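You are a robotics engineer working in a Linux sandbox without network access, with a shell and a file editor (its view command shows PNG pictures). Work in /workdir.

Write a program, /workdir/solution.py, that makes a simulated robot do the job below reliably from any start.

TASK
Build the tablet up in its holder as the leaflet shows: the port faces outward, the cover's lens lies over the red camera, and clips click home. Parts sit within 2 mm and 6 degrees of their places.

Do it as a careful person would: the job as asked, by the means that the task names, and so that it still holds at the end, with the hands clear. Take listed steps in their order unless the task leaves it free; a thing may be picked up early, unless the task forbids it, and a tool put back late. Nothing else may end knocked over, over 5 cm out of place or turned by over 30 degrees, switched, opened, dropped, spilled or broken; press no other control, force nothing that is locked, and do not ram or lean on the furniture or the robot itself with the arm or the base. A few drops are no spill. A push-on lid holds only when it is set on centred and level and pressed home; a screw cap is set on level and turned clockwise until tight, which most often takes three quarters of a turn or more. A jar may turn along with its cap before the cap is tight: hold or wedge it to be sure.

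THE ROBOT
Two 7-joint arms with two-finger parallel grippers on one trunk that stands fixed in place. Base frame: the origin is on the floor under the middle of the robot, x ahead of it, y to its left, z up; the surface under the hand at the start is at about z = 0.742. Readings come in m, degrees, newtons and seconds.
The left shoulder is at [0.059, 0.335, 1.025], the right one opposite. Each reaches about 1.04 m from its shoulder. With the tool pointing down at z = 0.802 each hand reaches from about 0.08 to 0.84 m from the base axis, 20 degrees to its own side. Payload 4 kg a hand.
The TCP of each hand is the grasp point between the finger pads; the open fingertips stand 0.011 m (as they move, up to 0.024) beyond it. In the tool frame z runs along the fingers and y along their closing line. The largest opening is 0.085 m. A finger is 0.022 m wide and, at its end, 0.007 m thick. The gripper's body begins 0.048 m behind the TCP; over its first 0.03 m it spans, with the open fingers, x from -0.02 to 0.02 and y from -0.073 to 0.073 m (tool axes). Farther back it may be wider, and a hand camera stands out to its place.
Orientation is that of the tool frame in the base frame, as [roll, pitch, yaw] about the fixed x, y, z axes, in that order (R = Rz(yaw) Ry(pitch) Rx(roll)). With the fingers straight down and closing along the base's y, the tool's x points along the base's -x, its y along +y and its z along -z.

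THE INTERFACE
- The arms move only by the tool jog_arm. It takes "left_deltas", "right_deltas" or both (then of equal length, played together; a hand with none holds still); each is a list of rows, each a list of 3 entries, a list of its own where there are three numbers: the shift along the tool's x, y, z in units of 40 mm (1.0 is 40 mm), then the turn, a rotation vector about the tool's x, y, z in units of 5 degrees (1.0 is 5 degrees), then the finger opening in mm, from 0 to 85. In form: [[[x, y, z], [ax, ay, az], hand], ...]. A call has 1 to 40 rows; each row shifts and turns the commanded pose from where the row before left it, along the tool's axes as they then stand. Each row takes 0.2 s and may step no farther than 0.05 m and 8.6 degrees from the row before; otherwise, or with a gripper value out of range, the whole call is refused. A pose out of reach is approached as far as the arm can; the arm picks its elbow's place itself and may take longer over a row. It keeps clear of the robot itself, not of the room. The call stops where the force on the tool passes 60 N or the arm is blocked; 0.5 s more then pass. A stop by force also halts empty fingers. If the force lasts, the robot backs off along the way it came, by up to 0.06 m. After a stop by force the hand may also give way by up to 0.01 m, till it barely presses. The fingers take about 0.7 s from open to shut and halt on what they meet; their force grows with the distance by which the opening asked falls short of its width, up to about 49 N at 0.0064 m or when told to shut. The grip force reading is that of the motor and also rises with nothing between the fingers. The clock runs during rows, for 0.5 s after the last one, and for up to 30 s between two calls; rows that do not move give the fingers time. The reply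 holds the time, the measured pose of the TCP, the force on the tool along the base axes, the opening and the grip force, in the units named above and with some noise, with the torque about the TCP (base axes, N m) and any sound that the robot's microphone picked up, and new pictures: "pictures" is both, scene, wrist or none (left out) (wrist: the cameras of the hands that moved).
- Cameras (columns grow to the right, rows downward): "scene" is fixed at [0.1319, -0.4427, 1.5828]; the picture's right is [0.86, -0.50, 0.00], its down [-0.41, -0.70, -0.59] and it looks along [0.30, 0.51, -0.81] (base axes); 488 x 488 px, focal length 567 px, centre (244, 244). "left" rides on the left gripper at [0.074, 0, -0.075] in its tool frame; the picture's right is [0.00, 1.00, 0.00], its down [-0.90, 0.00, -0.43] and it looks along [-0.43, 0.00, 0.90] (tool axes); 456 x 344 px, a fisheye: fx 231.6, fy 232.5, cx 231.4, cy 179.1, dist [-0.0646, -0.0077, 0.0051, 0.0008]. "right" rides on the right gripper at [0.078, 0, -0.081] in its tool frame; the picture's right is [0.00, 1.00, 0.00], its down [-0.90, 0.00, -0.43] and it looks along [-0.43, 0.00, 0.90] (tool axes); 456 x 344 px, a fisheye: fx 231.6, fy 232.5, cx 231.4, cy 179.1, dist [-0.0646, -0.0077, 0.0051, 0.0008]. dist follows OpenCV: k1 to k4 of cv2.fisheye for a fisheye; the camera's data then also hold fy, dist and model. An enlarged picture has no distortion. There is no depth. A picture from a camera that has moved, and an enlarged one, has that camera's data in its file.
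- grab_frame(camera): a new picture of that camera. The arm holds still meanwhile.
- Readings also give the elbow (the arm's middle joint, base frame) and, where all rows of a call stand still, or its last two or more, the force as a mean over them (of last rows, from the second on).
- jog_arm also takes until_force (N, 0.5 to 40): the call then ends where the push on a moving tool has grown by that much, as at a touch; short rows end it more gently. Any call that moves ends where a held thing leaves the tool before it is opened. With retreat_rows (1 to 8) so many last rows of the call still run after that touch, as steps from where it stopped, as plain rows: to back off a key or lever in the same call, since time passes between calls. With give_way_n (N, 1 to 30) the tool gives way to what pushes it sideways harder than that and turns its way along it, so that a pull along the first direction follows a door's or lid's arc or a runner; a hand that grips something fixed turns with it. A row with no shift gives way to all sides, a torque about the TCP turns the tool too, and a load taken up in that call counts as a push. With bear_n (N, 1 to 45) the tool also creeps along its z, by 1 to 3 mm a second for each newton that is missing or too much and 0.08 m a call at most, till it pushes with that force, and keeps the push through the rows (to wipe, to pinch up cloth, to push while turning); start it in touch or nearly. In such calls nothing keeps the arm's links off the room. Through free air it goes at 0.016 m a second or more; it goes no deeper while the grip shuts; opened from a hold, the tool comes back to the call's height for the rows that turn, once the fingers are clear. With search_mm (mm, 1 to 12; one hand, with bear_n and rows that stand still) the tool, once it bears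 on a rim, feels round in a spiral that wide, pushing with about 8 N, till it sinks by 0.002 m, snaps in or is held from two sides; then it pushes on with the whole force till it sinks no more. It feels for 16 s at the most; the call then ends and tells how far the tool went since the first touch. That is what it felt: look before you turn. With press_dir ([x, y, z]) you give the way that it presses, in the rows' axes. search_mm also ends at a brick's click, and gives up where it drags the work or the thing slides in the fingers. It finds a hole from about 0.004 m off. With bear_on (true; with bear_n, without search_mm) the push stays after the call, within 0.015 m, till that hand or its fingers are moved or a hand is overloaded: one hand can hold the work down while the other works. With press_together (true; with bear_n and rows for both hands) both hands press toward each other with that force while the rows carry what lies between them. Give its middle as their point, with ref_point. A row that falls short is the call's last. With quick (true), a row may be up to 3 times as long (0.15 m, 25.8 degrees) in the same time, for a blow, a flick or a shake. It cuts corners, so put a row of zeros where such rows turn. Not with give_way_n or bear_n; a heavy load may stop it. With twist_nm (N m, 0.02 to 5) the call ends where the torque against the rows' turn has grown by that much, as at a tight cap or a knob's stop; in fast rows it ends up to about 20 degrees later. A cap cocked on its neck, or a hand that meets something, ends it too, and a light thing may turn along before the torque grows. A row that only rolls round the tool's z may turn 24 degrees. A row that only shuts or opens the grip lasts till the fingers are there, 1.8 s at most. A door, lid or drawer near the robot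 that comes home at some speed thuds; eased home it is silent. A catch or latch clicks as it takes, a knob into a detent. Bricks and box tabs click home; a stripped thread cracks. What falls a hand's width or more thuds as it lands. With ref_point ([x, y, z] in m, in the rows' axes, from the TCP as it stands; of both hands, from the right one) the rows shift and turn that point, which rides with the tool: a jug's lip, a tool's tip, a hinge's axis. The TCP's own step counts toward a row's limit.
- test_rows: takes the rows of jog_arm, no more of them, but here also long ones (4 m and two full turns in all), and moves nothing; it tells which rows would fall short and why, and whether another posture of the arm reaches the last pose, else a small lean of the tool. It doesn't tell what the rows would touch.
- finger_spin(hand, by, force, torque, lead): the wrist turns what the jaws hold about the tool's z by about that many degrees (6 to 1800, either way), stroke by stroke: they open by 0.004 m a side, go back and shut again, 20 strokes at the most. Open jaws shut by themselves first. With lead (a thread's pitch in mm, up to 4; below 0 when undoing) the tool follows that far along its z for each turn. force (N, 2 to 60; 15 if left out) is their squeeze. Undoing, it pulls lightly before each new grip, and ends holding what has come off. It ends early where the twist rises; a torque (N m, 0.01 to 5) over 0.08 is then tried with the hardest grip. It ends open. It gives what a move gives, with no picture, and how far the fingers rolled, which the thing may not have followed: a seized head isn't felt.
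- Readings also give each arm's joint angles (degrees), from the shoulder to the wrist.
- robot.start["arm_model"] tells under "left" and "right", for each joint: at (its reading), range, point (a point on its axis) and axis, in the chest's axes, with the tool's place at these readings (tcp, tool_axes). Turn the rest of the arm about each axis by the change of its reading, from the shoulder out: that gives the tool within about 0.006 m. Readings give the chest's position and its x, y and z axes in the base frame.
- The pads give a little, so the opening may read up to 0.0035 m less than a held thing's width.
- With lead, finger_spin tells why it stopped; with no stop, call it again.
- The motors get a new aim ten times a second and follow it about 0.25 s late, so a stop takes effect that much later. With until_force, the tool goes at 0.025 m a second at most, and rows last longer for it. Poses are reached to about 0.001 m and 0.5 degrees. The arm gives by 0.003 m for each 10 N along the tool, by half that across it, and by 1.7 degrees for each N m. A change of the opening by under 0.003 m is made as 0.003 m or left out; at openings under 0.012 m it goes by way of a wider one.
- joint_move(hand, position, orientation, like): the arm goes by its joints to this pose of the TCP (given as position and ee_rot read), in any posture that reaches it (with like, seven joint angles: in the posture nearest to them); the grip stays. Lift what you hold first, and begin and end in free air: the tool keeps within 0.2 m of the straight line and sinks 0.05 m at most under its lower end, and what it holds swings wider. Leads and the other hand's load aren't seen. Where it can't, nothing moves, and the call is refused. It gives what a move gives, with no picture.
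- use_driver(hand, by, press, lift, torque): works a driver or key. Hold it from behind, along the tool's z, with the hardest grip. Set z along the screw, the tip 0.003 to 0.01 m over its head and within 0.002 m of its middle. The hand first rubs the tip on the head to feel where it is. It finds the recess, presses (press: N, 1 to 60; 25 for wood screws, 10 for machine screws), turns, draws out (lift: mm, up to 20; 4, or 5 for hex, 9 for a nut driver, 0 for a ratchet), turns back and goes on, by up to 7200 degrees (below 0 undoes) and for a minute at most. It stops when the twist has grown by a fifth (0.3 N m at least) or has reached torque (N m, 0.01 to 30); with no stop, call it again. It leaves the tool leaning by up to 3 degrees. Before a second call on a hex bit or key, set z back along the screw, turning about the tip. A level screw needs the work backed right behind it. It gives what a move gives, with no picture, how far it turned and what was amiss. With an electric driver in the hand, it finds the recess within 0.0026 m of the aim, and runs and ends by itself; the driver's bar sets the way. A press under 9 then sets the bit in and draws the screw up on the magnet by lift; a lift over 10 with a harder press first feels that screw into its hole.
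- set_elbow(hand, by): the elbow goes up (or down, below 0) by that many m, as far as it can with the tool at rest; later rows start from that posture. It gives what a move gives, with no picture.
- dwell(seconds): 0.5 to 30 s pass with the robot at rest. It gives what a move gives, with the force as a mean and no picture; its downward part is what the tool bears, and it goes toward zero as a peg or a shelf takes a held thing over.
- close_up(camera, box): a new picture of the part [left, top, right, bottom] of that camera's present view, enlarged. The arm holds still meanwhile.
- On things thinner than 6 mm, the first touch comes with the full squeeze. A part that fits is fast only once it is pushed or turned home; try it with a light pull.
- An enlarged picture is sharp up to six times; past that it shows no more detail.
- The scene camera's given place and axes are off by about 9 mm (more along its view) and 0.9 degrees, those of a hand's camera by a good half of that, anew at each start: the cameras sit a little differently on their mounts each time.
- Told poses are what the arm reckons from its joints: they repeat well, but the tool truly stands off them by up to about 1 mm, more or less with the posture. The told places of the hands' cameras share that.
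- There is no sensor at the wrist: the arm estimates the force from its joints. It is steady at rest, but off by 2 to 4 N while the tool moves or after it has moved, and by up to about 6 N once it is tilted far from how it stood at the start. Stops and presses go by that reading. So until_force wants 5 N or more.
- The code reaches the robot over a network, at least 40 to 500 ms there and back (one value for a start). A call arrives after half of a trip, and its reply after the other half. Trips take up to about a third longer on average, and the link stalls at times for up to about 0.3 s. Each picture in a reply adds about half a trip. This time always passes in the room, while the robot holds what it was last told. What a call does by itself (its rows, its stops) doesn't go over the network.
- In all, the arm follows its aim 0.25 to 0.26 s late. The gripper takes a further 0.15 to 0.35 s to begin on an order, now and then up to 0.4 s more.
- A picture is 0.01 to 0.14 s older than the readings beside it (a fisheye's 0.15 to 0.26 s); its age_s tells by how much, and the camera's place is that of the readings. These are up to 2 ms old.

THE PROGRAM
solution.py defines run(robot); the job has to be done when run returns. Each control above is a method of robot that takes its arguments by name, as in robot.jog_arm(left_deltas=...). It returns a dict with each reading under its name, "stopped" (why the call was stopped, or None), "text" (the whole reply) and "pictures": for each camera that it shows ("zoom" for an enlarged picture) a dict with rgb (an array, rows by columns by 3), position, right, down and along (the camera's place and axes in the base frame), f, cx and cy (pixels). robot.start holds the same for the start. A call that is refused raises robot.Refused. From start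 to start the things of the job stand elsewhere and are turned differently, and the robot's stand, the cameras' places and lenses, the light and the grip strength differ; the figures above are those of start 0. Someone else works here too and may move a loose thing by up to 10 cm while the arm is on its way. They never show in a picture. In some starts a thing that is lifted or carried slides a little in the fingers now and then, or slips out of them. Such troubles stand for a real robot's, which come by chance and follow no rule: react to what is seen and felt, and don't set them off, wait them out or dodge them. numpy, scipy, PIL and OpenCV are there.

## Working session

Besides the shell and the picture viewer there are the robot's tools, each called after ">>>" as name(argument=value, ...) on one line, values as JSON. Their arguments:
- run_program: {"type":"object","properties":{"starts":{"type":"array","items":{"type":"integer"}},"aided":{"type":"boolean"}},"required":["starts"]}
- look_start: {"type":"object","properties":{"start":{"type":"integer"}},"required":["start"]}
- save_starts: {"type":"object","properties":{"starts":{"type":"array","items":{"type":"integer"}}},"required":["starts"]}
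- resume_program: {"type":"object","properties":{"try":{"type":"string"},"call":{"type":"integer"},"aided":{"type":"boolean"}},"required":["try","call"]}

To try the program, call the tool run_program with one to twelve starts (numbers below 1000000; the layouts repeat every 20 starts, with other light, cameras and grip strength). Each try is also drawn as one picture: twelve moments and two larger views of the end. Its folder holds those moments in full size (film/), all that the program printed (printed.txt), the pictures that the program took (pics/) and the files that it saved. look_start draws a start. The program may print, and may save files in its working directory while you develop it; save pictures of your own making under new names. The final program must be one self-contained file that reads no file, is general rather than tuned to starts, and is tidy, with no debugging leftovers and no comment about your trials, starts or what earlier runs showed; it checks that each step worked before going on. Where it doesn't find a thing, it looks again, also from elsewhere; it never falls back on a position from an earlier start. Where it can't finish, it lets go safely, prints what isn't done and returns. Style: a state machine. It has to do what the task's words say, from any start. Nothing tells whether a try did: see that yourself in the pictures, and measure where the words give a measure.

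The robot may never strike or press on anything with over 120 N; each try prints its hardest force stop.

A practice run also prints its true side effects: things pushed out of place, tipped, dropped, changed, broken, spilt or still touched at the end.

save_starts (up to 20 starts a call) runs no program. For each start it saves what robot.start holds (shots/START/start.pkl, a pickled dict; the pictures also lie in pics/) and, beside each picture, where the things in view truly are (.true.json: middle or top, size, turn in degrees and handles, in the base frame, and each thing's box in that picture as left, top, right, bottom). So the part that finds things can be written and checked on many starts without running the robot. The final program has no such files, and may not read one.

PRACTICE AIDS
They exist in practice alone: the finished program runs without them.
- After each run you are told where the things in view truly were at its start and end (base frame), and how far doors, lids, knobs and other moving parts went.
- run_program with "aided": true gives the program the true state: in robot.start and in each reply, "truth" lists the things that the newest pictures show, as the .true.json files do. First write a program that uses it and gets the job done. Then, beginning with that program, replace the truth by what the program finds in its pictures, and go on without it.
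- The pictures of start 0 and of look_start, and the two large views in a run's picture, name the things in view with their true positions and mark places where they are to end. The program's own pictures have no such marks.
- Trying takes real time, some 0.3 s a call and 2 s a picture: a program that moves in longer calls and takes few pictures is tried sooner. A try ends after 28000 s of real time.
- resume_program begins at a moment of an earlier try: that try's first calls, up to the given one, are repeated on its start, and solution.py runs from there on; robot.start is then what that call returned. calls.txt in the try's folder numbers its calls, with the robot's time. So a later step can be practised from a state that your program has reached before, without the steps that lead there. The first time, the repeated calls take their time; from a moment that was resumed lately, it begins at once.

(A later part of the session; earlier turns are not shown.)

```bash
cd /workdir; cat w/devtools.py; echo ------; cat w/faults.py; echo ------; cat w/t34.py; echo ------; cat w/lib.py; echo -----; cat w/mkresume.py; cat w/s.sh w/p.sh w/v.py w/ed.py; ls runs | tail -30
```

```text
import pickle, time
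np.set_printoptions(suppress=True,precision=2,linewidth=170)
import builtins,re
DEVLOG=open('dev.txt','w')
def print(*a):
    builtins.print(*a,file=DEVLOG,flush=True)
    if re.match(r'Not done|The tablet',str(a[0])): builtins.print(*a)
class Rec:
    def __init__(s,robot):
        s.r=robot; s.start=robot.start; s.Refused=robot.Refused; s.n=0; s.t=0
    def __getattr__(s,name):
        f=getattr(s.r,name)
        def g(**kw):
            r=f(**kw); s.n+=1; s.t=r.get('time',s.t)
            for l in r['text'].split('\n'):
                if 'out of reach' in l: print('   [%d] %s'%(s.n,l[:250]))
                if l.startswith('heard'): print('   [%d] %s'%(s.n,l[:200]), r.get('heard'))
            if r.get('stopped') and 'as much as was asked' not in r['stopped']: print('   [%d] STOP %s'%(s.n,r['stopped'][:200]))
            return r
        return g
SHOTS=[]; PICS={}; JOB=[]; DEPTH=[0]; WINDS=[]
def NAME(m):
    n=next((k for k,v in globals().items() if v is m),None)
    return n or [PARTS.index(p) for p in getattr(m,'parts',[])]
_assembly=assembly
def assembly(parts):
    m=_assembly(parts); m.parts=list(parts); return m
def pic_id(pic):
    if not hasattr(pic,'id'):
        pic.id=len(PICS)
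        PICS[pic.id]=dict(data={k:v for k,v in pic.data.items() if k!='rgb'},png=cv2.imencode('.png',pic.data['rgb'][...,::-1])[1],camera=pic.camera,gain=pic.gain,hand=getattr(pic,'hand',None),width=getattr(pic,'width',None))
    return pic.id
def shot(tag,pics,model,at,others=(),start=None):
    SHOTS.append(dict(tag=tag,pics=[pic_id(p) for p in pics],at=at,start=start,model=NAME(model),others=[(NAME(m),a) for m,a in others]))
    return len(SHOTS)-1
_look=Arm.look
def look(self,point,half):
    p=_look(self,point,half); p.width=self.width; pic_id(p); return p
Arm.look=look
_read=Arm.read
def read(self,reply):
    _read(self,reply)
    if hasattr(self,'shoulder'): WINDS.append((self.sign,self.wind(self.at),tilt_of(self.at),*self.at[:3,3],*reply[self.side+'_joint angles']))
Arm.read=read
_feel=Arm.feel
def feel(self,goal):
    r=_feel(self,goal); print('     feel',r and round(r,1),'tips %.1f'%(self.at[2,3]-tip_depth(self.width)),'rel',(inverse(pose(*goal[:3,3]))@self.at)[:3,3],self.reply[self.side+'_wrist_force']); return r
Arm.feel=feel
_move=Arm.move
def move(self,*g,**k):
    r=_move(self,*g,**k)
    if 'bear_n' in k: print('     bear',k['bear_n'],'z %.1f'%self.at[2,3],self.reply[self.side+'_wrist_force'])
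    elif 'opening' in k and k.get('rest',0)>3: print('     fingers %.1f -> %.1f, %.0f N'%(k['opening'],self.width,self.squeeze),self.reply[self.side+'_wrist_force'])
    return r
Arm.move=move
def logged(name):
    f=globals()[name]
    def g(pictures,model,start,*a,**k):
        DEPTH[0]+=1
        try: at,q=f(pictures,model,start,*a,**k)
        finally: DEPTH[0]-=1
        if not DEPTH[0]:
            others=k.get('others',(a[1] if len(a)>1 else ()) if name=='fit' else a[0])
            i=shot(JOB[0].state_name+' '+JOB[0].part.name,pictures,model,at,others,start); n=NAME(model)
            print('     #%d %s %s q=%.2f'%(i,name,n if isinstance(n,str) else 'built',q),at[:3,3],'yaw %.1f tilt %.1f'%(yaw_of(at),tilt_of(at)),'d',untwist(inverse(start)@at))
        return at,q
    globals()[name]=g
logged('fit'); logged('fit_freely')
_pinpoint=pinpoint
def pinpoint(*a):
    r=_pinpoint(*a); print('     pinpoint %.2f'%r[0]); return r
_inplace=Job.in_place
def in_place(self,part,at,tablet):
    print('     offset',part.name,untwist(inverse(tablet@part.slot)@at)); return _inplace(self,part,at,tablet)
Job.in_place=in_place
_gather=Job.gather_leads
def gather(self,views):
    r=_gather(self,views); print('     leads',[(*a[:3,3].round().tolist(),round(yaw_of(a))) for a in r[:5]]); return r
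Job.gather_leads=gather
_step=Job.step
def step(self,state):
    JOB[:]=[self]; self.state_name=state.name; R=self.arms[0].robot
    print('%s %s [call %d, %.0f s, cpu %.0f]'%(state.name,self.part.name,R.n,R.t,time.process_time()))
    if state is State.PICK:
        g=self.grip; print('     grip',g.arm.side,'hand',g.hand[:3,3],'yaw %.0f'%yaw_of(g.hand),'rel',untwist(inverse(g.source)@g.hand),'w %.1f room %.1f bite %.1f'%(g.width,g.room,g.bite),g.direct,'cost %.2f'%g.cost,'expo %.0f'%g.arm.exposure(g.hand))
    r=_step(self,state)
    if state is State.SET_UP:
        for a in self.arms: print(a.side,a.tablet[:3,3],yaw_of(a.tablet),untwist(a.mount),a.gain)
    return r
Job.step=step
_run=run
def run(robot):
    try: _run(Rec(robot))
    finally:
        j=JOB[0]
        pickle.dump(dict(shots=SHOTS,pics=PICS,winds=WINDS,busy=np.uint8(j.bench.busy*255),views=[(p.id,m,h) for p,m,h in j.views],cal={a.side:dict(mount=a.mount,gain=a.gain,tablet=a.tablet,camera=a.camera) for a in j.arms}),open('log.pkl','wb'))
------

# dev only: the harness opens the fingers in mid-carry, to try the recovery
import random
FAULT={}
_carry=Job.carry
def carry(self):
    arm=self.arm; n=FAULT.get(self.part.name,0)
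    if n>=FAULTS.get(self.part.name,FAULTS['*']): return _carry(self)
    FAULT[self.part.name]=n+1
    hover = arm.tablet @ lifted(self.part.slot, 12) @ inverse(self.held)
    h=self.carry_height(); legs=[lifted(at,max(0.,h-at[2,3])) for at in (arm.aim,hover)]
    legs[1:1]=arm.detour(*legs); poses=[arm.aim]
    for g in legs+[hover]: poses+=arm.route(poses[-1],g,40)
    k=RNG.randrange(max(1,len(poses)*FROM//10),len(poses))
    steps=[untwist(FLIP@inverse(a)@b@FLIP) for a,b in zip(poses,poses[1:])]
    rows=[[(s[:3]/40).tolist(),(s[3:]/5).tolist(),arm.opening if i<k-3 else min(85,self.grip.width+6)] for i,s in enumerate(steps[:k])][:40]
    arm.read(arm.robot.jog_arm(**{arm.side+'_deltas':rows})); arm.aim=poses[len(rows)]; arm.opening=rows[-1][2]
    print('FAULT row %d of %d'%(k,len(steps)),'part in tablet',apply(inverse(arm.tablet),(arm.at@self.held)[:3,3]))
    raise Setback('let fall by the harness')
Job.carry=carry
_setup=Job.set_up
def set_up(self):
    global RNG
    r=_setup(self); RNG=random.Random(int(self.arm.tablet[0,3]*1000)); return r
Job.set_up=set_up
_finish=Job.finish
SKIP=[]
def finish(self):
    if self.part not in self.done and self.part.model is not BOARD and self.held is None:
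        print('GAVE UP',self.part.name); SKIP.append(self.part); PARTS_ALL[:]=PARTS_ALL or PARTS
        PARTS.remove(self.part)
        return State.CHOOSE
    return _finish(self)
Job.finish=finish
PARTS_ALL=list(PARTS)
def NAME(m):
    n=next((k for k,v in globals().items() if v is m),None)
    return n or [PARTS_ALL.index(p) for p in getattr(m,'parts',[])]
FAULTS={'*':1}; FROM=4; MAX_SURVEYS=1
------
from lib import *
LOST=[(13,'right speaker',489,-12,751),(13,'large camera',517,74,761),(13,'antenna',482,67,745),(13,'small camera',517,61,759),(13,'shield can',600,-67,758),(13,'right bridge',412,2,744),
(14,'small camera',641,-7,753),(14,'card reader',504,-197,751),(15,'large camera',528,30,746),(15,'small camera',506,1,745),(15,'port board',697,-3,750),(15,'right bridge',586,-187,744),
(16,'large camera',477,67,746),(16,'antenna',578,36,757),(16,'card reader',416,-20,744),(16,'shield can',588,-45,758),(16,'right battery',668,-132,751),(16,'right bridge',488,15,744)]
if __name__=='__main__':
  ims=[];Ls={}
  for k,name,*p in LOST:
    L=Ls.setdefault(k,None) or Log('028_start%d'%k); Ls[k]=L; p=np.array(p,float)
    first=[i for i,h in enumerate(L.shots) if h['tag']=='FIND '+name][1:2]
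    start=L.shots[first[0]]['pics'][0] if first else 0
    best=None
    for i in range(start,min(start+60,len(L.L['pics']))):
        pic=L.pic(i)
        if pic.width>80 and pic.inside(pic.project(p),40):
            s=pic.scale(p)*(1 if i<start+14 else 0.8)
            if best is None or s>best[0]*1.1: best=(s,i)
    if best is None: continue
    r=50 if 'battery' in name else 25
    ims.append(label(orthoview(L.pic(best[1]),pose(*p,-90),-r,r,-r,r,130/r,step=0),'%d %s p%d'%(k,name,best[1])))
  save('a.png',tile(ims,6))
------
import glob,json,pickle,time,os
for _f in sorted(glob.glob('/workdir/src/[a-z]_*.py')): exec(compile(open(_f).read(),_f,'exec'))
np.set_printoptions(suppress=True,precision=2,linewidth=160)
def load(f):
    j=json.load(open(f.replace('.png','.json')))
    j={k:(np.array(v) if isinstance(v,list) else v) for k,v in j.items()}
    j['rgb']=cv2.imread(f)[...,::-1].copy(); j['name']=f.split('/')[-1][:3]
    return j
def zooms(run): return [load(f) for f in sorted(glob.glob(f'/workdir/runs/{run}*/pics/*zoom.png'))]
def save(f,im): cv2.imwrite(f,np.clip(im,0,255).astype(np.uint8)[...,::-1])
def overlay(pic,model,at,others=(),k=2,reach=0.5):
    e=Edges(pic,model,at,others); e.find(at,reach)
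    im=cv2.resize(np.clip(pic.data['rgb']*1.3,0,255).astype(np.uint8),None,fx=k,fy=k,interpolation=cv2.INTER_CUBIC)
    if len(e.points):
      for p,er,w,t in zip(pic.project(apply(at,e.points)),e.errors(at),e.weight,e.trust):
        good=abs(er)<max(0.3,0.7/e.scale) and w>0.2*t
        cv2.circle(im,tuple(int(v) for v in ((p*k-0.5)*16)),14,(0,255,0) if good else (255,0,255),-1,cv2.LINE_AA,4)
    return im
def tile(ims,cols):
    H=max(i.shape[0] for i in ims);W=max(i.shape[1] for i in ims)
    M=np.zeros(((len(ims)+cols-1)//cols*H,cols*W,3),np.uint8)
    for k,i in enumerate(ims): M[k//cols*H:k//cols*H+i.shape[0],k%cols*W:k%cols*W+i.shape[1]]=np.clip(i,0,255)
    return M
def orthoview(pic,O,u0,u1,v0,v1,s,z=0,step=5):
    g=lattice(u0+(np.arange(int((u1-u0)*s))+.5)/s,v1-(np.arange(int((v1-v0)*s))+.5)/s,z)
    m=np.float32(pic.project(apply(O,g))-0.5)
    im=np.clip(cv2.remap(pic.data['rgb'],m[...,0],m[...,1],cv2.INTER_CUBIC)*1.25,0,255).astype(np.uint8); o=im.copy()
    if not step: return im
    for u in np.arange(np.ceil(u0/step)*step,u1,step):
        x=int((u-u0)*s); cv2.line(o,(x,0),(x,im.shape[0]),(255,0,255),1)
        for a in (im,o): cv2.putText(a,'%g'%u,(x+2,10),0,0.35,(255,255,255),1)
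    for v in np.arange(np.ceil(v0/step)*step,v1,step):
        y=int((v1-v)*s); cv2.line(o,(0,y),(im.shape[1],y),(255,0,255),1)
        for a in (im,o): cv2.putText(a,'%g'%v,(2,y-2),0,0.35,(255,255,255),1)
    return cv2.addWeighted(im,0.6,o,0.4,0)
def pics18():
    C=pickle.load(open('/workdir/w/cals.pkl','rb'))
    return {d['name']:Picture(d,C['18l' if int(d['name'])<120 else '18r'][0]) for d in zooms('005')}
NAMES={'tablet speaker':'SPEAKER','antenna block':'ANTENNA','vibration motor':'MOTOR','charging port board':'PORT','large camera':'LARGE_CAMERA','small camera':'SMALL_CAMERA','tablet main board':'BOARD','tablet battery':'BATTERY','battery bridge':'BRIDGE','shield can':'SHIELD','card reader':'READER','modem module':'MODEM','tablet back cover':'COVER','tablet pen':'PEN'}
def truth(k):
    out={}
    for c in ('scene','left','right'):
        for t in json.load(open(f'/workdir/shots/{k%20}/pics/000_{c}.true.json'))['things']:
            if t['name'] in NAMES: out[(t['name'],tuple(t['centre']))]=t
    return [(NAMES[t['name']],pose(t['centre'][0]*1e3,t['centre'][1]*1e3,t['foot_top_z'][0]*1e3,t['yaw']),t['tilt']) for t in out.values()]
def colours(pic,model,at):
    g=lattice(np.arange(-model.size[0]/2,model.size[0]/2,0.4),np.arange(-model.size[1]/2,model.size[1]/2,0.4),model.face).reshape(-1,3)
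    P=apply(at,g); idx,_,top=cast([(model,at)],pic.eye,P-pic.eye)
    px=pic.project(P); ok=pic.inside(px)&top&(idx>=0)
    col=np.concatenate([pic.sample(c[None])[0] for c in np.array_split(px,len(px)//30000+1)]); nm=np.array([s.colour for s in model.solids])[idx]
    return {n:np.median(col[ok&(nm==n)],0) for n in set(nm[ok])}
def shots(run):
    out=pickle.load(open(glob.glob(f'/workdir/runs/{run}*/shots.pkl')[0],'rb'))
    for i,s in enumerate(out):
        p=Picture(dict(s['data'],rgb=cv2.imdecode(s['png'],1)[...,::-1]),gain=s['gain']); p.camera=s['camera']; p.hand=s['hand']; p.width=s['width']
        if s['hand'] is not None: p.blockers=[(fingers(s['width']),s['hand'])]
        s['pic']=p; s['m']=globals().get(s['model']); s['o']=[(globals()[n],a) for n,a in s['others'] if n in globals()]; s['i']=i
    return out
class Log:
    def __init__(s,run):
        s.dir=glob.glob(f'/workdir/runs/{run}*')[0]; s.L=pickle.load(open(s.dir+'/log.pkl','rb')); s.shots=s.L['shots']; s.cache={}
    def pic(s,i):
        if i not in s.cache:
            d=s.L['pics'][i]; p=Picture(dict(d['data'],rgb=cv2.imdecode(d['png'],1)[...,::-1]),gain=d['gain']); p.camera=d['camera']; p.hand=d['hand']; p.width=d['width']
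            if d['hand'] is not None: p.blockers=[(fingers(d['width']),d['hand'])]
            s.cache[i]=p
        return s.cache[i]
    def model(s,n):
        if isinstance(n,str): return globals()[n]
        k=tuple(n)
        if k not in s.cache: s.cache[k]=assembly([PARTS[i] for i in n])
        return s.cache[k]
    def get(s,i):
        h=s.shots[i]; return [s.pic(k) for k in h['pics']],s.model(h['model']),h['at'],[(s.model(n),a) for n,a in h['others']]
def label(im,t):
    im=np.ascontiguousarray(im); cv2.putText(im,t,(4,16),0,0.55,(255,255,0),1,cv2.LINE_AA); return im
-----
# mkresume.py RUN NDONE ARM x y z yaw -> w/resume.py
from lib import *
import sys,base64
L=Log(sys.argv[1]); k=int(L.dir.split('start')[-1])
st=pickle.load(open(f'/workdir/shots/{k%20}/start.pkl','rb'))
cal={}
for side in ('left','right'):
    d={a:(np.array(b).tolist() if not isinstance(b,str) else b) for a,b in st['pictures'][side].items() if a!='rgb'}
    cal[side]=dict(wide=d,**{a:np.array(b).tolist() for a,b in L.L['cal'][side].items()})
open('/workdir/w/resume.py','w').write(f'''
CAL={cal!r}
_init=Job.__init__
def init(self,robot):
    robot.start=dict(robot.start,pictures={{s:dict(CAL[s]['wide'],rgb=np.zeros((344,456,3),np.uint8)) for s in CAL}})
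    _init(self,robot)
    for a in self.arms:
        for n in ('mount','gain','tablet','camera'): setattr(a,n,np.array(CAL[a.side][n]))
    self.arm=self.arms[{int(sys.argv[3]=='right')}]
Job.__init__=init
def set_up(self):
    self.done=PARTS[:{sys.argv[2]}]; self.built=assembly(self.done)
    self.arm.rise(CRUISE)
    self.take_views(SURVEY_TILES[0],8)
    self.begin(PARTS[{sys.argv[2]}])
    lead={list(map(float,sys.argv[4:8]))}
    if not lead: return State.CHOOSE
    self.at=pose(*lead); self.leads=[self.resting(self.at)]
    return State.FIND
Job.set_up=set_up
''')
#!/bin/bash
# s.sh RUN: setbacks, stops, snaps
for d in /workdir/runs/$1*/; do echo "== $d"; grep -E "^[a-z].*(, [a-z_]+: |: no|: not)|STOP|out of reach|^Not done|^The tablet|SET_ASIDE|SURVEY|NUDGE|GAVE UP|Traceback|Error|thud" $d/dev.txt | cut -c1-${2:-150} | uniq -c | head -${3:-40}; echo "snaps: $(grep -c 'heard: snap' $d/dev.txt)"; done
#!/bin/bash
# p.sh RUN [from-pattern] [lines] [before]: compact log
d=$(ls -d /workdir/runs/$1*/ | head -1); f=$d/dev.txt; [ -f $f ] || f=$d/printed.txt
if [ -n "$2" ]; then grep -B${4:-0} -A${3:-40} -m1 "$2" $f | grep -v "^     pinpoint 0.[4-9]" | sed -E 's/, cpu [0-9]+//; s/ +/ /g; s/\[ /[/g' | cut -c1-165; else cut -c1-175 $f; fi
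# v.py RUN cols size idx...   (idx: shot numbers, a-b ranges; pN raw picture; suffix r = no overlay)
from lib import *
import sys
L=Log(sys.argv[1]); cols,sz=int(sys.argv[2]),int(sys.argv[3]); ims=[]
for a in sys.argv[4:]:
    raw=a.endswith('r'); a=a.rstrip('r')
    if a[0]=='p':
        for i in range(int(a[1:].split('-')[0]),int(a[1:].split('-')[-1])+1): ims.append(label(cv2.resize(L.pic(i).data['rgb'],(sz,sz),interpolation=cv2.INTER_AREA),'p%d'%i))
        continue
    for i in range(int(a.split('-')[0]),int(a.split('-')[-1])+1):
        P,m,at,o=L.get(i)
        im=np.clip(P[-1].data['rgb']*1.2,0,255).astype(np.uint8) if raw else overlay(P[-1],m,at,o)
        ims.append(label(cv2.resize(im,(sz,sz),interpolation=cv2.INTER_AREA if im.shape[0]>sz else cv2.INTER_CUBIC),'%d %s'%(i,L.shots[i]['tag'])))
save('/workdir/w/a.png',tile(ims,cols))
def sub(f,a,b,cnt=1):
    f='/workdir/src/'+f if not f.startswith('/') else f
    s=open(f).read(); assert a in s,(f,a); open(f,'w').write(s.replace(a,b,cnt))
def between(f,a,b,new):
    f='/workdir/src/'+f if not f.startswith('/') else f
    s=open(f).read(); i=s.index(a); j=s.index(b,i+1) if b else len(s); open(f,'w').write(s[:i]+new+s[j:])
014_start3
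015_start3
015_start4
016_start4
017_start3
017_start4
018_start3
019_start3
020_start3
020_start4
021_start0
021_start4
022_start1
022_start2
022_start5
022_start6
023_start1
024_start10
024_start11
024_start12
024_start7
024_start8
024_start9
025_start12
026_start12
027_start12
028_start13
028_start14
028_start15
028_start16
```

```bash
cd /workdir; for d in runs/0{13,14,15,16,17,18,19,20,21,22,23,24}*; do f=$d/dev.txt; [ -f $f ] || f=$d/printed.txt; n=$(grep -c "slipped" $f); echo "$d $n $(grep 'slipped' $f | tr '\n' ';' | cut -c1-300)"; done; grep -h "left the tool" runs/02[1-4]*/dev.txt | cut -c1-250 | head
```

```text
runs/013_start4 0 
runs/014_start3 0 
runs/015_start3 0 
runs/015_start4 0 
runs/016_start4 0 
runs/017_start3 0 
runs/017_start4 0 
runs/018_start3 0 
runs/019_start3 0 
runs/020_start3 0 
runs/020_start4 0 
runs/021_start0 3 left bridge, seat: it slipped out of the fingers;left bridge, pick: it slipped out of the fingers;cover, pick: it slipped out of the fingers;
runs/021_start4 0 
runs/022_start1 1 main board, carry: it slipped out of the fingers;
runs/022_start2 0 
runs/022_start5 0 
runs/022_start6 1 right battery, pick: it slipped out of the fingers;
runs/023_start1 0 
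runs/024_start10 0 
runs/024_start11 0 
runs/024_start12 0 
runs/024_start7 0 
runs/024_start8 0 
runs/024_start9 3 left speaker, carry: it slipped out of the fingers;port board, pick: it slipped out of the fingers;right battery, pick: it slipped out of the fingers;
   [269] STOP stopped in row 10 (right hand): the held thing left the tool; the commanded pose is now the measured one
   [388] STOP stopped in row 1 (right hand): the held thing left the tool; the commanded pose is now the measured one
   [70] STOP stopped in row 12 (left hand): the held thing left the tool; the commanded pose is now the measured one
   [219] STOP stopped in row 4 (left hand): the held thing left the tool; the commanded pose is now the measured one
   [422] STOP stopped in row 4 (right hand): the held thing left the tool; the commanded pose is now the measured one
```

```bash
cd /workdir; grep -h -A3 "^FAULT" runs/028*/dev.txt | grep "^FAULT" | cut -c1-100 | paste - - | column -t | head -40
```

```text
bash: column: command not found
```

```bash
cd /workdir; for k in 13 14 15 16; do echo == $k; grep -E "^FAULT|^GAVE UP|^CARRY" runs/028_start$k/dev.txt | awk '/^CARRY/{n=$2" "$3} /^FAULT/{print n, $3"/"$5, $9,$10,$11,$12} /^GAVE/{print "   "$0}' ; done; w/p.sh 024_start9 "left speaker, carry" 12 6;  w/p.sh 021_start0 "left bridge, seat" 14 10
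```

```text
== 13
left speaker 4/11 [ 16.54 -74.81 17.39]
right speaker 10/12 [ 5.07 -64.75 17.93]
   GAVE UP right speaker
large camera 5/9 [-81.62 -17.45 17.09] 
   GAVE UP large camera
antenna [call 6/7 [-82.63 9.57 16.39] 
   GAVE UP antenna
small camera 8/14 [-35.21 -28.14 16.76] 
   GAVE UP small camera
port board 7/8 [85.71 33.21 15.36] 
vibration motor 8/19 [ 67.96 -147.67 16.82]
main board 8/8 [-0.46 40.07 11.92] 
modem [call 7/8 [31.17 45.3 16.47] 
card reader 11/11 [-30.98 44.78 14.01] 
shield can 9/9 [-0.75 42.19 13.98] 
   GAVE UP shield can
left battery 9/9 [-34.08 -17.58 11.94] 
   GAVE UP right battery
left bridge 8/9 [-32.46 21.45 16.55] 
right bridge 19/22 [60.95 7.91 16.55] 
   GAVE UP right bridge
cover [call 32/35 [-12.65 -1.66 17.5 ]
   GAVE UP cover
pen [call 10/10 [ -0.4 -41.23 24.26]
== 14
left speaker 5/12 [-171.82 -110.28 16.35] 
right speaker 12/13 [ 81.61 -29.86 16.38]
large camera 2/6 [-56.79 -64.78 16.29] 
antenna [call 8/8 [-83.11 9.8 12.36] 
small camera 8/15 [10.78 64.5 16.66] 
   GAVE UP small camera
port board 10/15 [ 54.55 -31.36 16.14]
vibration motor 6/7 [80.81 4.41 16.1 ]
main board 3/7 [ 57.4 -61.46 16.64]
modem [call 11/13 [18.57 32.97 16.21] 
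card reader 7/13 [131.43 -38.61 17.02] 
   GAVE UP card reader
shield can 7/13 [131.81 88.6 16.78] 
left battery 8/9 [-32.51 -17.95 16.72] 
right battery 5/12 [ 159.76 -147.77 15.93]
left bridge 8/20 [ -9.84 -52.06 16.45]
right bridge 12/15 [58.07 -7.82 16.45] 
cover [call 28/36 [-47.8 -1.3 16.46] 
pen [call 4/9 [-116.62 -146.96 31.08] 
== 15
left speaker 11/15 [-67.14 -45.67 16.09] 
right speaker 13/13 [ 80.96 -29.4 12.09]
large camera 8/10 [-82.44 5.15 15.77] 
   GAVE UP large camera
antenna [call 9/16 [ 44.51 -106.49 16.65]
small camera 10/16 [-29.22 -44.15 16.17] 
   GAVE UP small camera
port board 6/16 [-24.5 71.47 16.71] 
   GAVE UP port board
vibration motor 4/10 [ -49.86 -125.57 16.52]
main board 4/8 [ 93.27 -19.95 16.13]
modem [call 8/14 [-16.95 -15.34 15.29] 
card reader 10/13 [-47.89 9.23 16.13] 
shield can 7/7 [ 0.35 43.05 14.19]
left battery 10/13 [18.45 -6.78 16.84] 
right battery 2/5 [112.92 -3.36 16.19] 
left bridge 9/12 [36. -5.69 16.15] 
   GAVE UP right bridge
cover [call 34/37 [-12.6 -0.19 17.36] 
pen [call 6/7 [ 0.71 -42. 30.62]
== 16
left speaker 7/8 [-81.29 -30.73 16.28] 
right speaker 8/9 [ 80.82 -31.24 15.68]
large camera 5/7 [-73.18 6.59 16.49] 
   GAVE UP large camera
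antenna [call 11/11 [-83.54 9.26 12.04] 
   GAVE UP antenna
small camera 15/16 [64.89 44.27 16.97] 
port board 8/18 [ 55.45 -39.11 16.4
vibration motor 5/9 [ 112.79 -107.35 16.75]
main board 8/9 [ 0.38 39.63 16.48]
modem [call 7/13 [ 3.32 -89.99 15.82]
card reader 5/10 [108.35 15.74 15.76] 
   GAVE UP card reader
shield can 11/11 [-0.28 42.3 13.43] 
   GAVE UP shield can
left battery 7/11 [56.98 48. 16.67] 
   GAVE UP left battery
right battery 4/6 [ 25.95 -51.68 16.28]
   GAVE UP right battery
left bridge 5/12 [172.28 -54.25 17.4 ]
   GAVE UP left bridge
right bridge 19/19 [32.55 21.95 13.72] 
   GAVE UP right bridge
cover [call 26/36 [-56.07 -0.74 17.12] 
   GAVE UP cover
pen [call 5/8 [-69.75 -79.77 21.61] 
PICK left speaker [call 63, 177 s]
 grip left hand [336.93 197.19 769.46] yaw 69 rel [0. 0. 26.6 0. 0. 90. ] w 22.0 room 2.7 bite 2.8 True cost -1.15 expo 0
 feel 765.8 tips 742.2 rel [0.47 -0.19 5.36] [0.4, 0.2, 3.0]
 fingers 17.0 -> 22.0, 28 N [1.0, 0.0, 0.2]
CARRY left speaker [call 69, 187 s]
 [70] STOP stopped in row 12 (left hand): the held thing left the tool; the commanded pose is now the measured one
left speaker, carry: it slipped out of the fingers
RECOVER left speaker [call 70, 190 s]
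FIND left speaker [call 71, 192 s]
 #17 fit_freely SPEAKER q=0.63 [490.93 115.52 754.37] yaw 118.2 tilt 0.2 d [0.26 0.11 0.08 -0.1 0.13 -0.05]
 #18 fit built q=0.68 [519.63 39.26 754.28] yaw -90.0 tilt 0.0 d [-0.13 -0.01 0.01 -0. 0.01 -0. ]
 offset left speaker [4.72 1.35 0.08 0.15 0.18 -151.86]
APPROACH left speaker [call 73, 194 s]
 #19 fit_freely SPEAKER q=0.93 [490.97 114.64 757.15] yaw 118.3 tilt 8.0 d [-0.81 0.37 2.78 2.19 7.58 0.01]
PICK left speaker [call 75, 200 s]
 grip left hand [490.75 115.58 781.57] yaw 28 rel [2.35 -0.63 24.32 7.69 4.43 89.7 ] w 21.8 room 0.4 bite 3.4 False cost 2.01 expo 0
 feel 780.1 tips 756.5 rel [-0.15 -0.38 5.25] [-0.1, 0.0, 4.0]
 fingers 16.8 -> 22.8, 29 N [0.6, -0.2, -0.1]
 fingers 9.0 -> 14.0, 28 N [1.4, 0.0, -1.5]
CARRY left bridge [call 478, 1001 s]
SEAT left bridge [call 479, 1004 s]
 #116 fit BRIDGE q=0.95 [540.65 72.88 768.46] yaw -89.6 tilt 0.1 d [0.38 -1.29 -0.08 -0.19 -0.16 0.39]
 #117 fit built q=0.72 [520.18 39.98 754.13] yaw -90.0 tilt 0.0 d [0.17 0.01 0.01 0.01 -0.01 0.09]
 feel 784.1 tips 760.0 rel [-0.22 0.44 9.17] [-2.1, -1.7, 3.6]
 #118 fit BRIDGE q=0.99 [542.03 73.59 765.29] yaw -90.3 tilt 0.3 d [-0.01 0.08 -0.07 0.2 0.05 -0.1 ]
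 #119 fit built q=0.75 [520.51 40.33 754.11] yaw -90.1 tilt 0.0 d [-0.18 0.34 -0.01 0. -0.01 0.03]
 [486] STOP stopped in row 1 (right hand): the held thing left the tool; the commanded pose is now the measured one
 feel 786.3 tips 762.2 rel [-0.19 0.5 11.34] [1.0, 0.2, 2.6]
left bridge, seat: it slipped out of the fingers
RECOVER left bridge [call 488, 1015 s]
FIND left bridge [call 489, 1016 s]
 #120 fit_freely BRIDGE q=0.88 [542.25 72.47 756.07] yaw 92.0 tilt 0.1 d [0.15 -0.05 0.04 -0.11 0. -1.25]
APPROACH left bridge [call 491, 1020 s]
 #121 fit_freely BRIDGE q=0.55 [542.26 72.58 756.5 ] yaw 92.0 tilt 0.1 d [0.11 -0.01 0.44 0.04 -0.04 0.04]
 #122 fit_freely BRIDGE q=0.92 [542.11 72.57 758.72] yaw 91.9 tilt 0.1 d [-0.01 0.15 2.21 -0.01 0.08 -0.08]
 #123 fit_freely BRIDGE q=0.46 [542.18 73.06 756.97] yaw 92.3 tilt 0.2 d [0.49 -0.09 -1.74 0.19 0.04 0.39]
PICK left bridge [call 500, 1057 s]
 grip left hand [539.61 72.49 783.43] yaw -178 rel [0. 2.5 24.71 0. 0. 90. ] w 14.0 room 0.4 bite 1.9 True cost 0.85 expo 0
 feel 783.9 tips 759.9 rel [0.39 -0.29 7. ] [-0.5, 0.8, 2.9]
 fingers 9.0 -> 14.0, 26 N [-0.1, 1.2, 1.6]
 [506] STOP stopped in row 2 (left hand): the held thing left the tool; the commanded pose is now the measured one
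left bridge, pick: it slipped out of the fingers
```

```bash
cd /workdir; for k in 13 16; do w/p.sh 028_start$k "antenna, carry" 34 | cut -c1-140; echo; done
```

```text
antenna, carry: let fall by the harness
RECOVER antenna [call 272, 700 s]
FIND antenna [call 273, 701 s]
 pinpoint 0.27
 #56 fit_freely ANTENNA q=0.68 [580.21 72.44 753.72] yaw 90.1 tilt 0.0 d [-0.11 0.64 0.05 0.01 0.02 -0.26]
 #57 fit built q=0.84 [569.82 -10.56 753.66] yaw -89.9 tilt 0.0 d [0. -0.48 0.01 0. 0. 0.11]
 offset antenna [0.02 0.52 0.06 0.03 -0.01 -179.97]
PRESS antenna [call 275, 705 s]
 feel None tips 753.5 rel [-0.47 0.35 -0.13] [2.3, -0.3, 0.1]
antenna, press: it is not felt in its place
RECOVER antenna [call 278, 713 s]
FIND antenna [call 279, 714 s]
 pinpoint 0.27
 #58 fit_freely ANTENNA q=0.62 [580.44 72.38 753.7 ] yaw 90.1 tilt 0.1 d [-0.05 0.72 0.05 0.03 -0.08 -0.31]
APPROACH antenna [call 281, 718 s]
 #59 fit_freely ANTENNA q=0.60 [580.38 72.39 753.68] yaw 90.1 tilt 0.2 d [0.01 0.07 -0.02 0.02 -0.14 -0. ]
PICK antenna [call 283, 723 s]
 grip right hand [580.38 72.39 781.25] yaw 0 rel [0. 0. 27.57 0. 0. 90. ] w 12.0 room 0.4 bite 1.1 True cost 0.56 expo 0
 feel 778.0 tips 753.9 rel [-0.08 0.01 3.24] [0.1, 0.1, 2.3]
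 fingers 7.0 -> 7.2, 0 N [1.4, 0.9, 1.1]
 fingers 15.5 -> 15.1, 0 N [1.6, 0.6, 0.7]
antenna, pick: the fingers did not close on it
RECOVER antenna [call 290, 737 s]
RELOCATE antenna [call 291, 738 s]
 #60 fit built q=0.78 [570.84 -10.03 753.27] yaw -89.9 tilt 0.0 d [-0.53 -1.27 0.12 0. -0. 0.1 ]
FIND antenna [call 293, 741 s]
 pinpoint 0.24
 #61 fit_freely ANTENNA q=0.61 [580.36 73.04 753.72] yaw 90.1 tilt 0.1 d [-0.08 0.74 0.05 0.05 -0.08 -0.25]
APPROACH antenna [call 295, 749 s]
 #62 fit_freely ANTENNA q=0.60 [580.36 72.99 754.78] yaw 90.2 tilt 0.1 d [-0.05 -0. 1.06 0.06 0.15 0.08]
PICK antenna [call 297, 755 s]
 grip right hand [572.86 72.96 781.63] yaw 0 rel [0. -7.5 26.85 0. 0. 90. ] w 12.0 room 0.8 bite 1.8 True cost 0.28 expo 0
 feel 777.9 tips 753.9 rel [0.24 0.04 3.14] [-0.6, 0.2, 3.5]
 fingers 7.0 -> 6.0, 1 N [0.9, 1.1, 2.1]
 fingers 15.5 -> 15.1, 0 N [0.2, 1.0, 0.5]

antenna, carry: let fall by the harness
RECOVER antenna [call 226, 548 s]
FIND antenna [call 227, 549 s]
 pinpoint 0.26
 #52 fit_freely ANTENNA q=0.70 [579.84 73.05 754.14] yaw 90.0 tilt 0.1 d [0.11 -0. 0.01 0.05 -0.07 -0.35]
 #53 fit built q=0.81 [570.29 -10.09 754.13] yaw -89.8 tilt 0.0 d [0.27 0.3 0.03 0. 0.01 0.11]
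 offset antenna [-0.11 -0.21 -0.01 0.1 0.09 179.86]
PRESS antenna [call 229, 553 s]
 feel None tips 754.2 rel [-0.17 -0.29 0.12] [-0.4, -1.3, 0.7]
antenna, press: it is not felt in its place
RECOVER antenna [call 232, 561 s]
FIND antenna [call 233, 562 s]
 pinpoint 0.27
 #54 fit_freely ANTENNA q=0.70 [579.75 73.16 754.12] yaw 90.0 tilt 0.1 d [-0.08 0.04 0.02 0.08 -0.09 -0.37]
APPROACH antenna [call 235, 566 s]
 #55 fit_freely ANTENNA q=0.63 [579.76 72.94 754.19] yaw 90.2 tilt 0.1 d [-0.22 -0.01 0.07 0.05 0.09 0.18]
PICK antenna [call 237, 571 s]
 grip right hand [579.76 72.94 781.04] yaw 0 rel [0. 0. 26.85 0. 0. 90. ] w 12.0 room 0.4 bite 1.8 True cost -0.16 expo 0
 feel 778.5 tips 754.4 rel [0.24 -0.34 3.98] [-1.1, -1.6, 4.2]
 fingers 7.0 -> 7.1, 0 N [0.2, -0.9, 3.5]
 fingers 15.5 -> 15.3, 0 N [0.5, -1.5, 1.6]
antenna, pick: the fingers did not close on it
RECOVER antenna [call 244, 585 s]
RELOCATE antenna [call 245, 586 s]
 #56 fit built q=0.70 [570.25 -10.31 753.69] yaw -90.0 tilt 0.0 d [0.39 0.13 0.08 -0. 0.01 -0.06]
FIND antenna [call 247, 590 s]
 pinpoint 0.25
 #57 fit_freely ANTENNA q=0.70 [579.34 72.57 754.14] yaw 90.0 tilt 0.1 d [0.15 -0.11 0.02 0.1 -0.07 -0.36]
APPROACH antenna [call 249, 596 s]
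 #58 fit_freely ANTENNA q=0.70 [579.38 72.48 755.13] yaw 90.2 tilt 0.2 d [-0.08 -0.04 1. 0.13 -0. 0.15]
PICK antenna [call 251, 602 s]
 grip right hand [571.88 72.46 781.98] yaw 0 rel [0. -7.5 26.85 0. 0. 90. ] w 12.0 room 1.4 bite 1.8 True cost 0.28 expo 0
 feel 778.3 tips 754.2 rel [-0.28 -0.16 3.78] [-1.2, -2.0, 2.6]
 fingers 7.0 -> 6.0, 0 N [-1.6, -2.0, 2.8]
 fingers 15.5 -> 15.3, 0 N [-1.5, -1.5, 0.3]
```

```bash
cd /workdir; w/p.sh 028_start13 "shield can, carry" 60 | cut -c1-140
```

```text
shield can, carry: let fall by the harness
RECOVER shield can [call 695, 1694 s]
FIND shield can [call 696, 1695 s]
 pinpoint 0.33
 #151 fit_freely SHIELD q=0.49 [587.03 -0.96 757.35] yaw 90.0 tilt 0.3 d [-0.32 -0.53 0. -0.25 0.08 -0.41]
 leads [(582.0, 70.0, 754.0, 0), (544.0, 69.0, 761.0, 0), (601.0, -58.0, 756.0, 91)]
 #152 fit_freely SHIELD q=0.71 [581.36 72.19 753.67] yaw 0.0 tilt 0.1 d [-0.18 0.21 0.02 -0.1 -0.08 0.01]
APPROACH shield can [call 704, 1717 s]
 #153 fit_freely SHIELD q=0.64 [581.21 72.37 753.6 ] yaw 0.1 tilt 0.5 d [-0.15 0.18 -0.07 -0.32 0.28 0.07]
NUDGE shield can [call 706, 1725 s]
 feel None tips 753.6 rel [-0.01 -0.07 1.42] [-0.6, -0.5, 2.8]
shield can, nudge: it is not felt where it was seen
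RECOVER shield can [call 708, 1735 s]
FIND shield can [call 709, 1737 s]
 #154 fit_freely SHIELD q=0.51 [581.1 71.8 753.71] yaw 0.0 tilt 0.3 d [-0.36 -0.09 0.01 0.29 -0.09 0.04]
 leads [(581.0, 72.0, 754.0, 0), (544.0, 70.0, 761.0, 0), (613.0, 72.0, 754.0, 91)]
 #155 fit_freely SHIELD q=0.73 [581.7 71.91 753.62] yaw 0.1 tilt 0.2 d [0.01 0.02 -0.08 0.22 0.09 0.06]
APPROACH shield can [call 715, 1752 s]
NUDGE shield can [call 715, 1752 s]
 feel None tips 753.7 rel [0.8 -0.19 1.5 ] [0.1, 1.1, 2.8]
shield can, nudge: it is not felt where it was seen
RECOVER shield can [call 717, 1763 s]
RELOCATE shield can [call 718, 1765 s]
 #156 fit built q=0.69 [571.06 -10.9 753.28] yaw -89.9 tilt 0.0 d [0.7 0.52 0.13 0.01 -0.01 0.13]
FIND shield can [call 722, 1774 s]
 #157 fit_freely SHIELD q=0.65 [580.87 71.75 753.71] yaw -0.1 tilt 0.3 d [-0.35 0.32 0.02 -0.27 -0.1 -0.13]
APPROACH shield can [call 725, 1791 s]
 #158 fit_freely SHIELD q=0.74 [581.14 71.93 753.65] yaw -0.0 tilt 0.5 d [0.27 0.18 -0.07 -0.25 0.19 0.12]
NUDGE shield can [call 727, 1798 s]
 feel None tips 753.8 rel [0.66 -0.43 1.58] [-0.2, -0.3, 3.6]
shield can, nudge: it is not felt where it was seen
RECOVER shield can [call 729, 1808 s]
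FIND shield can [call 730, 1810 s]
 #159 fit_freely SHIELD q=0.65 [580.83 71.42 753.71] yaw 0.2 tilt 0.2 d [-0.31 -0.03 0. 0.14 -0.08 0.24]
APPROACH shield can [call 732, 1816 s]
 #160 fit_freely SHIELD q=0.74 [580.97 71.75 753.64] yaw -0.0 tilt 0.2 d [0.15 0.33 -0.07 -0.25 0.2 -0.29]
NUDGE shield can [call 734, 1824 s]
 feel None tips 753.9 rel [0.53 -0.15 1.68] [0.5, -0.2, 2.5]
shield can, nudge: it is not felt where it was seen
RECOVER shield can [call 736, 1834 s]
FIND shield can [call 737, 1836 s]
 #161 fit_freely SHIELD q=0.65 [581.02 71.56 753.73] yaw -0.1 tilt 0.3 d [-0.43 0.29 0.02 -0.23 -0.12 -0.08]
APPROACH shield can [call 739, 1841 s]
 #162 fit_freely SHIELD q=0.74 [581.21 72.12 753.67] yaw 0.3 tilt 0.5 d [0.19 0.56 -0.06 -0.29 0.09 0.35]
PICK shield can [call 741, 1850 s]
 grip left hand [583.42 72.13 783.91] yaw 0 rel [-2.21 0. 30.23 -38.96 0. 175.73] w 17.0 room 0.4 bite 0.0 True cost 7.25 expo 0
 feel 780.1 tips 756.2 rel [0.58 -0.03 2.8 ] [-0.3, -2.6, 4.8]
 fingers 12.0 -> 16.1, 26 N [-1.6, -1.7, 1.3]
 [747] STOP stopped in row 3 (left hand): the held thing left the tool; the commanded pose is now the measured one
shield can, pick: it slipped out of the fingers
RECOVER shield can [call 748, 1865 s]
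RELOCATE shield can [call 749, 1866 s]
 #163 fit built q=0.69 [570.36 -10.22 753.29] yaw -90.0 tilt 0.0 d [0.02 -0.18 0.14 0.01 -0. 0.07]
FIND shield can [call 754, 1877 s]
```

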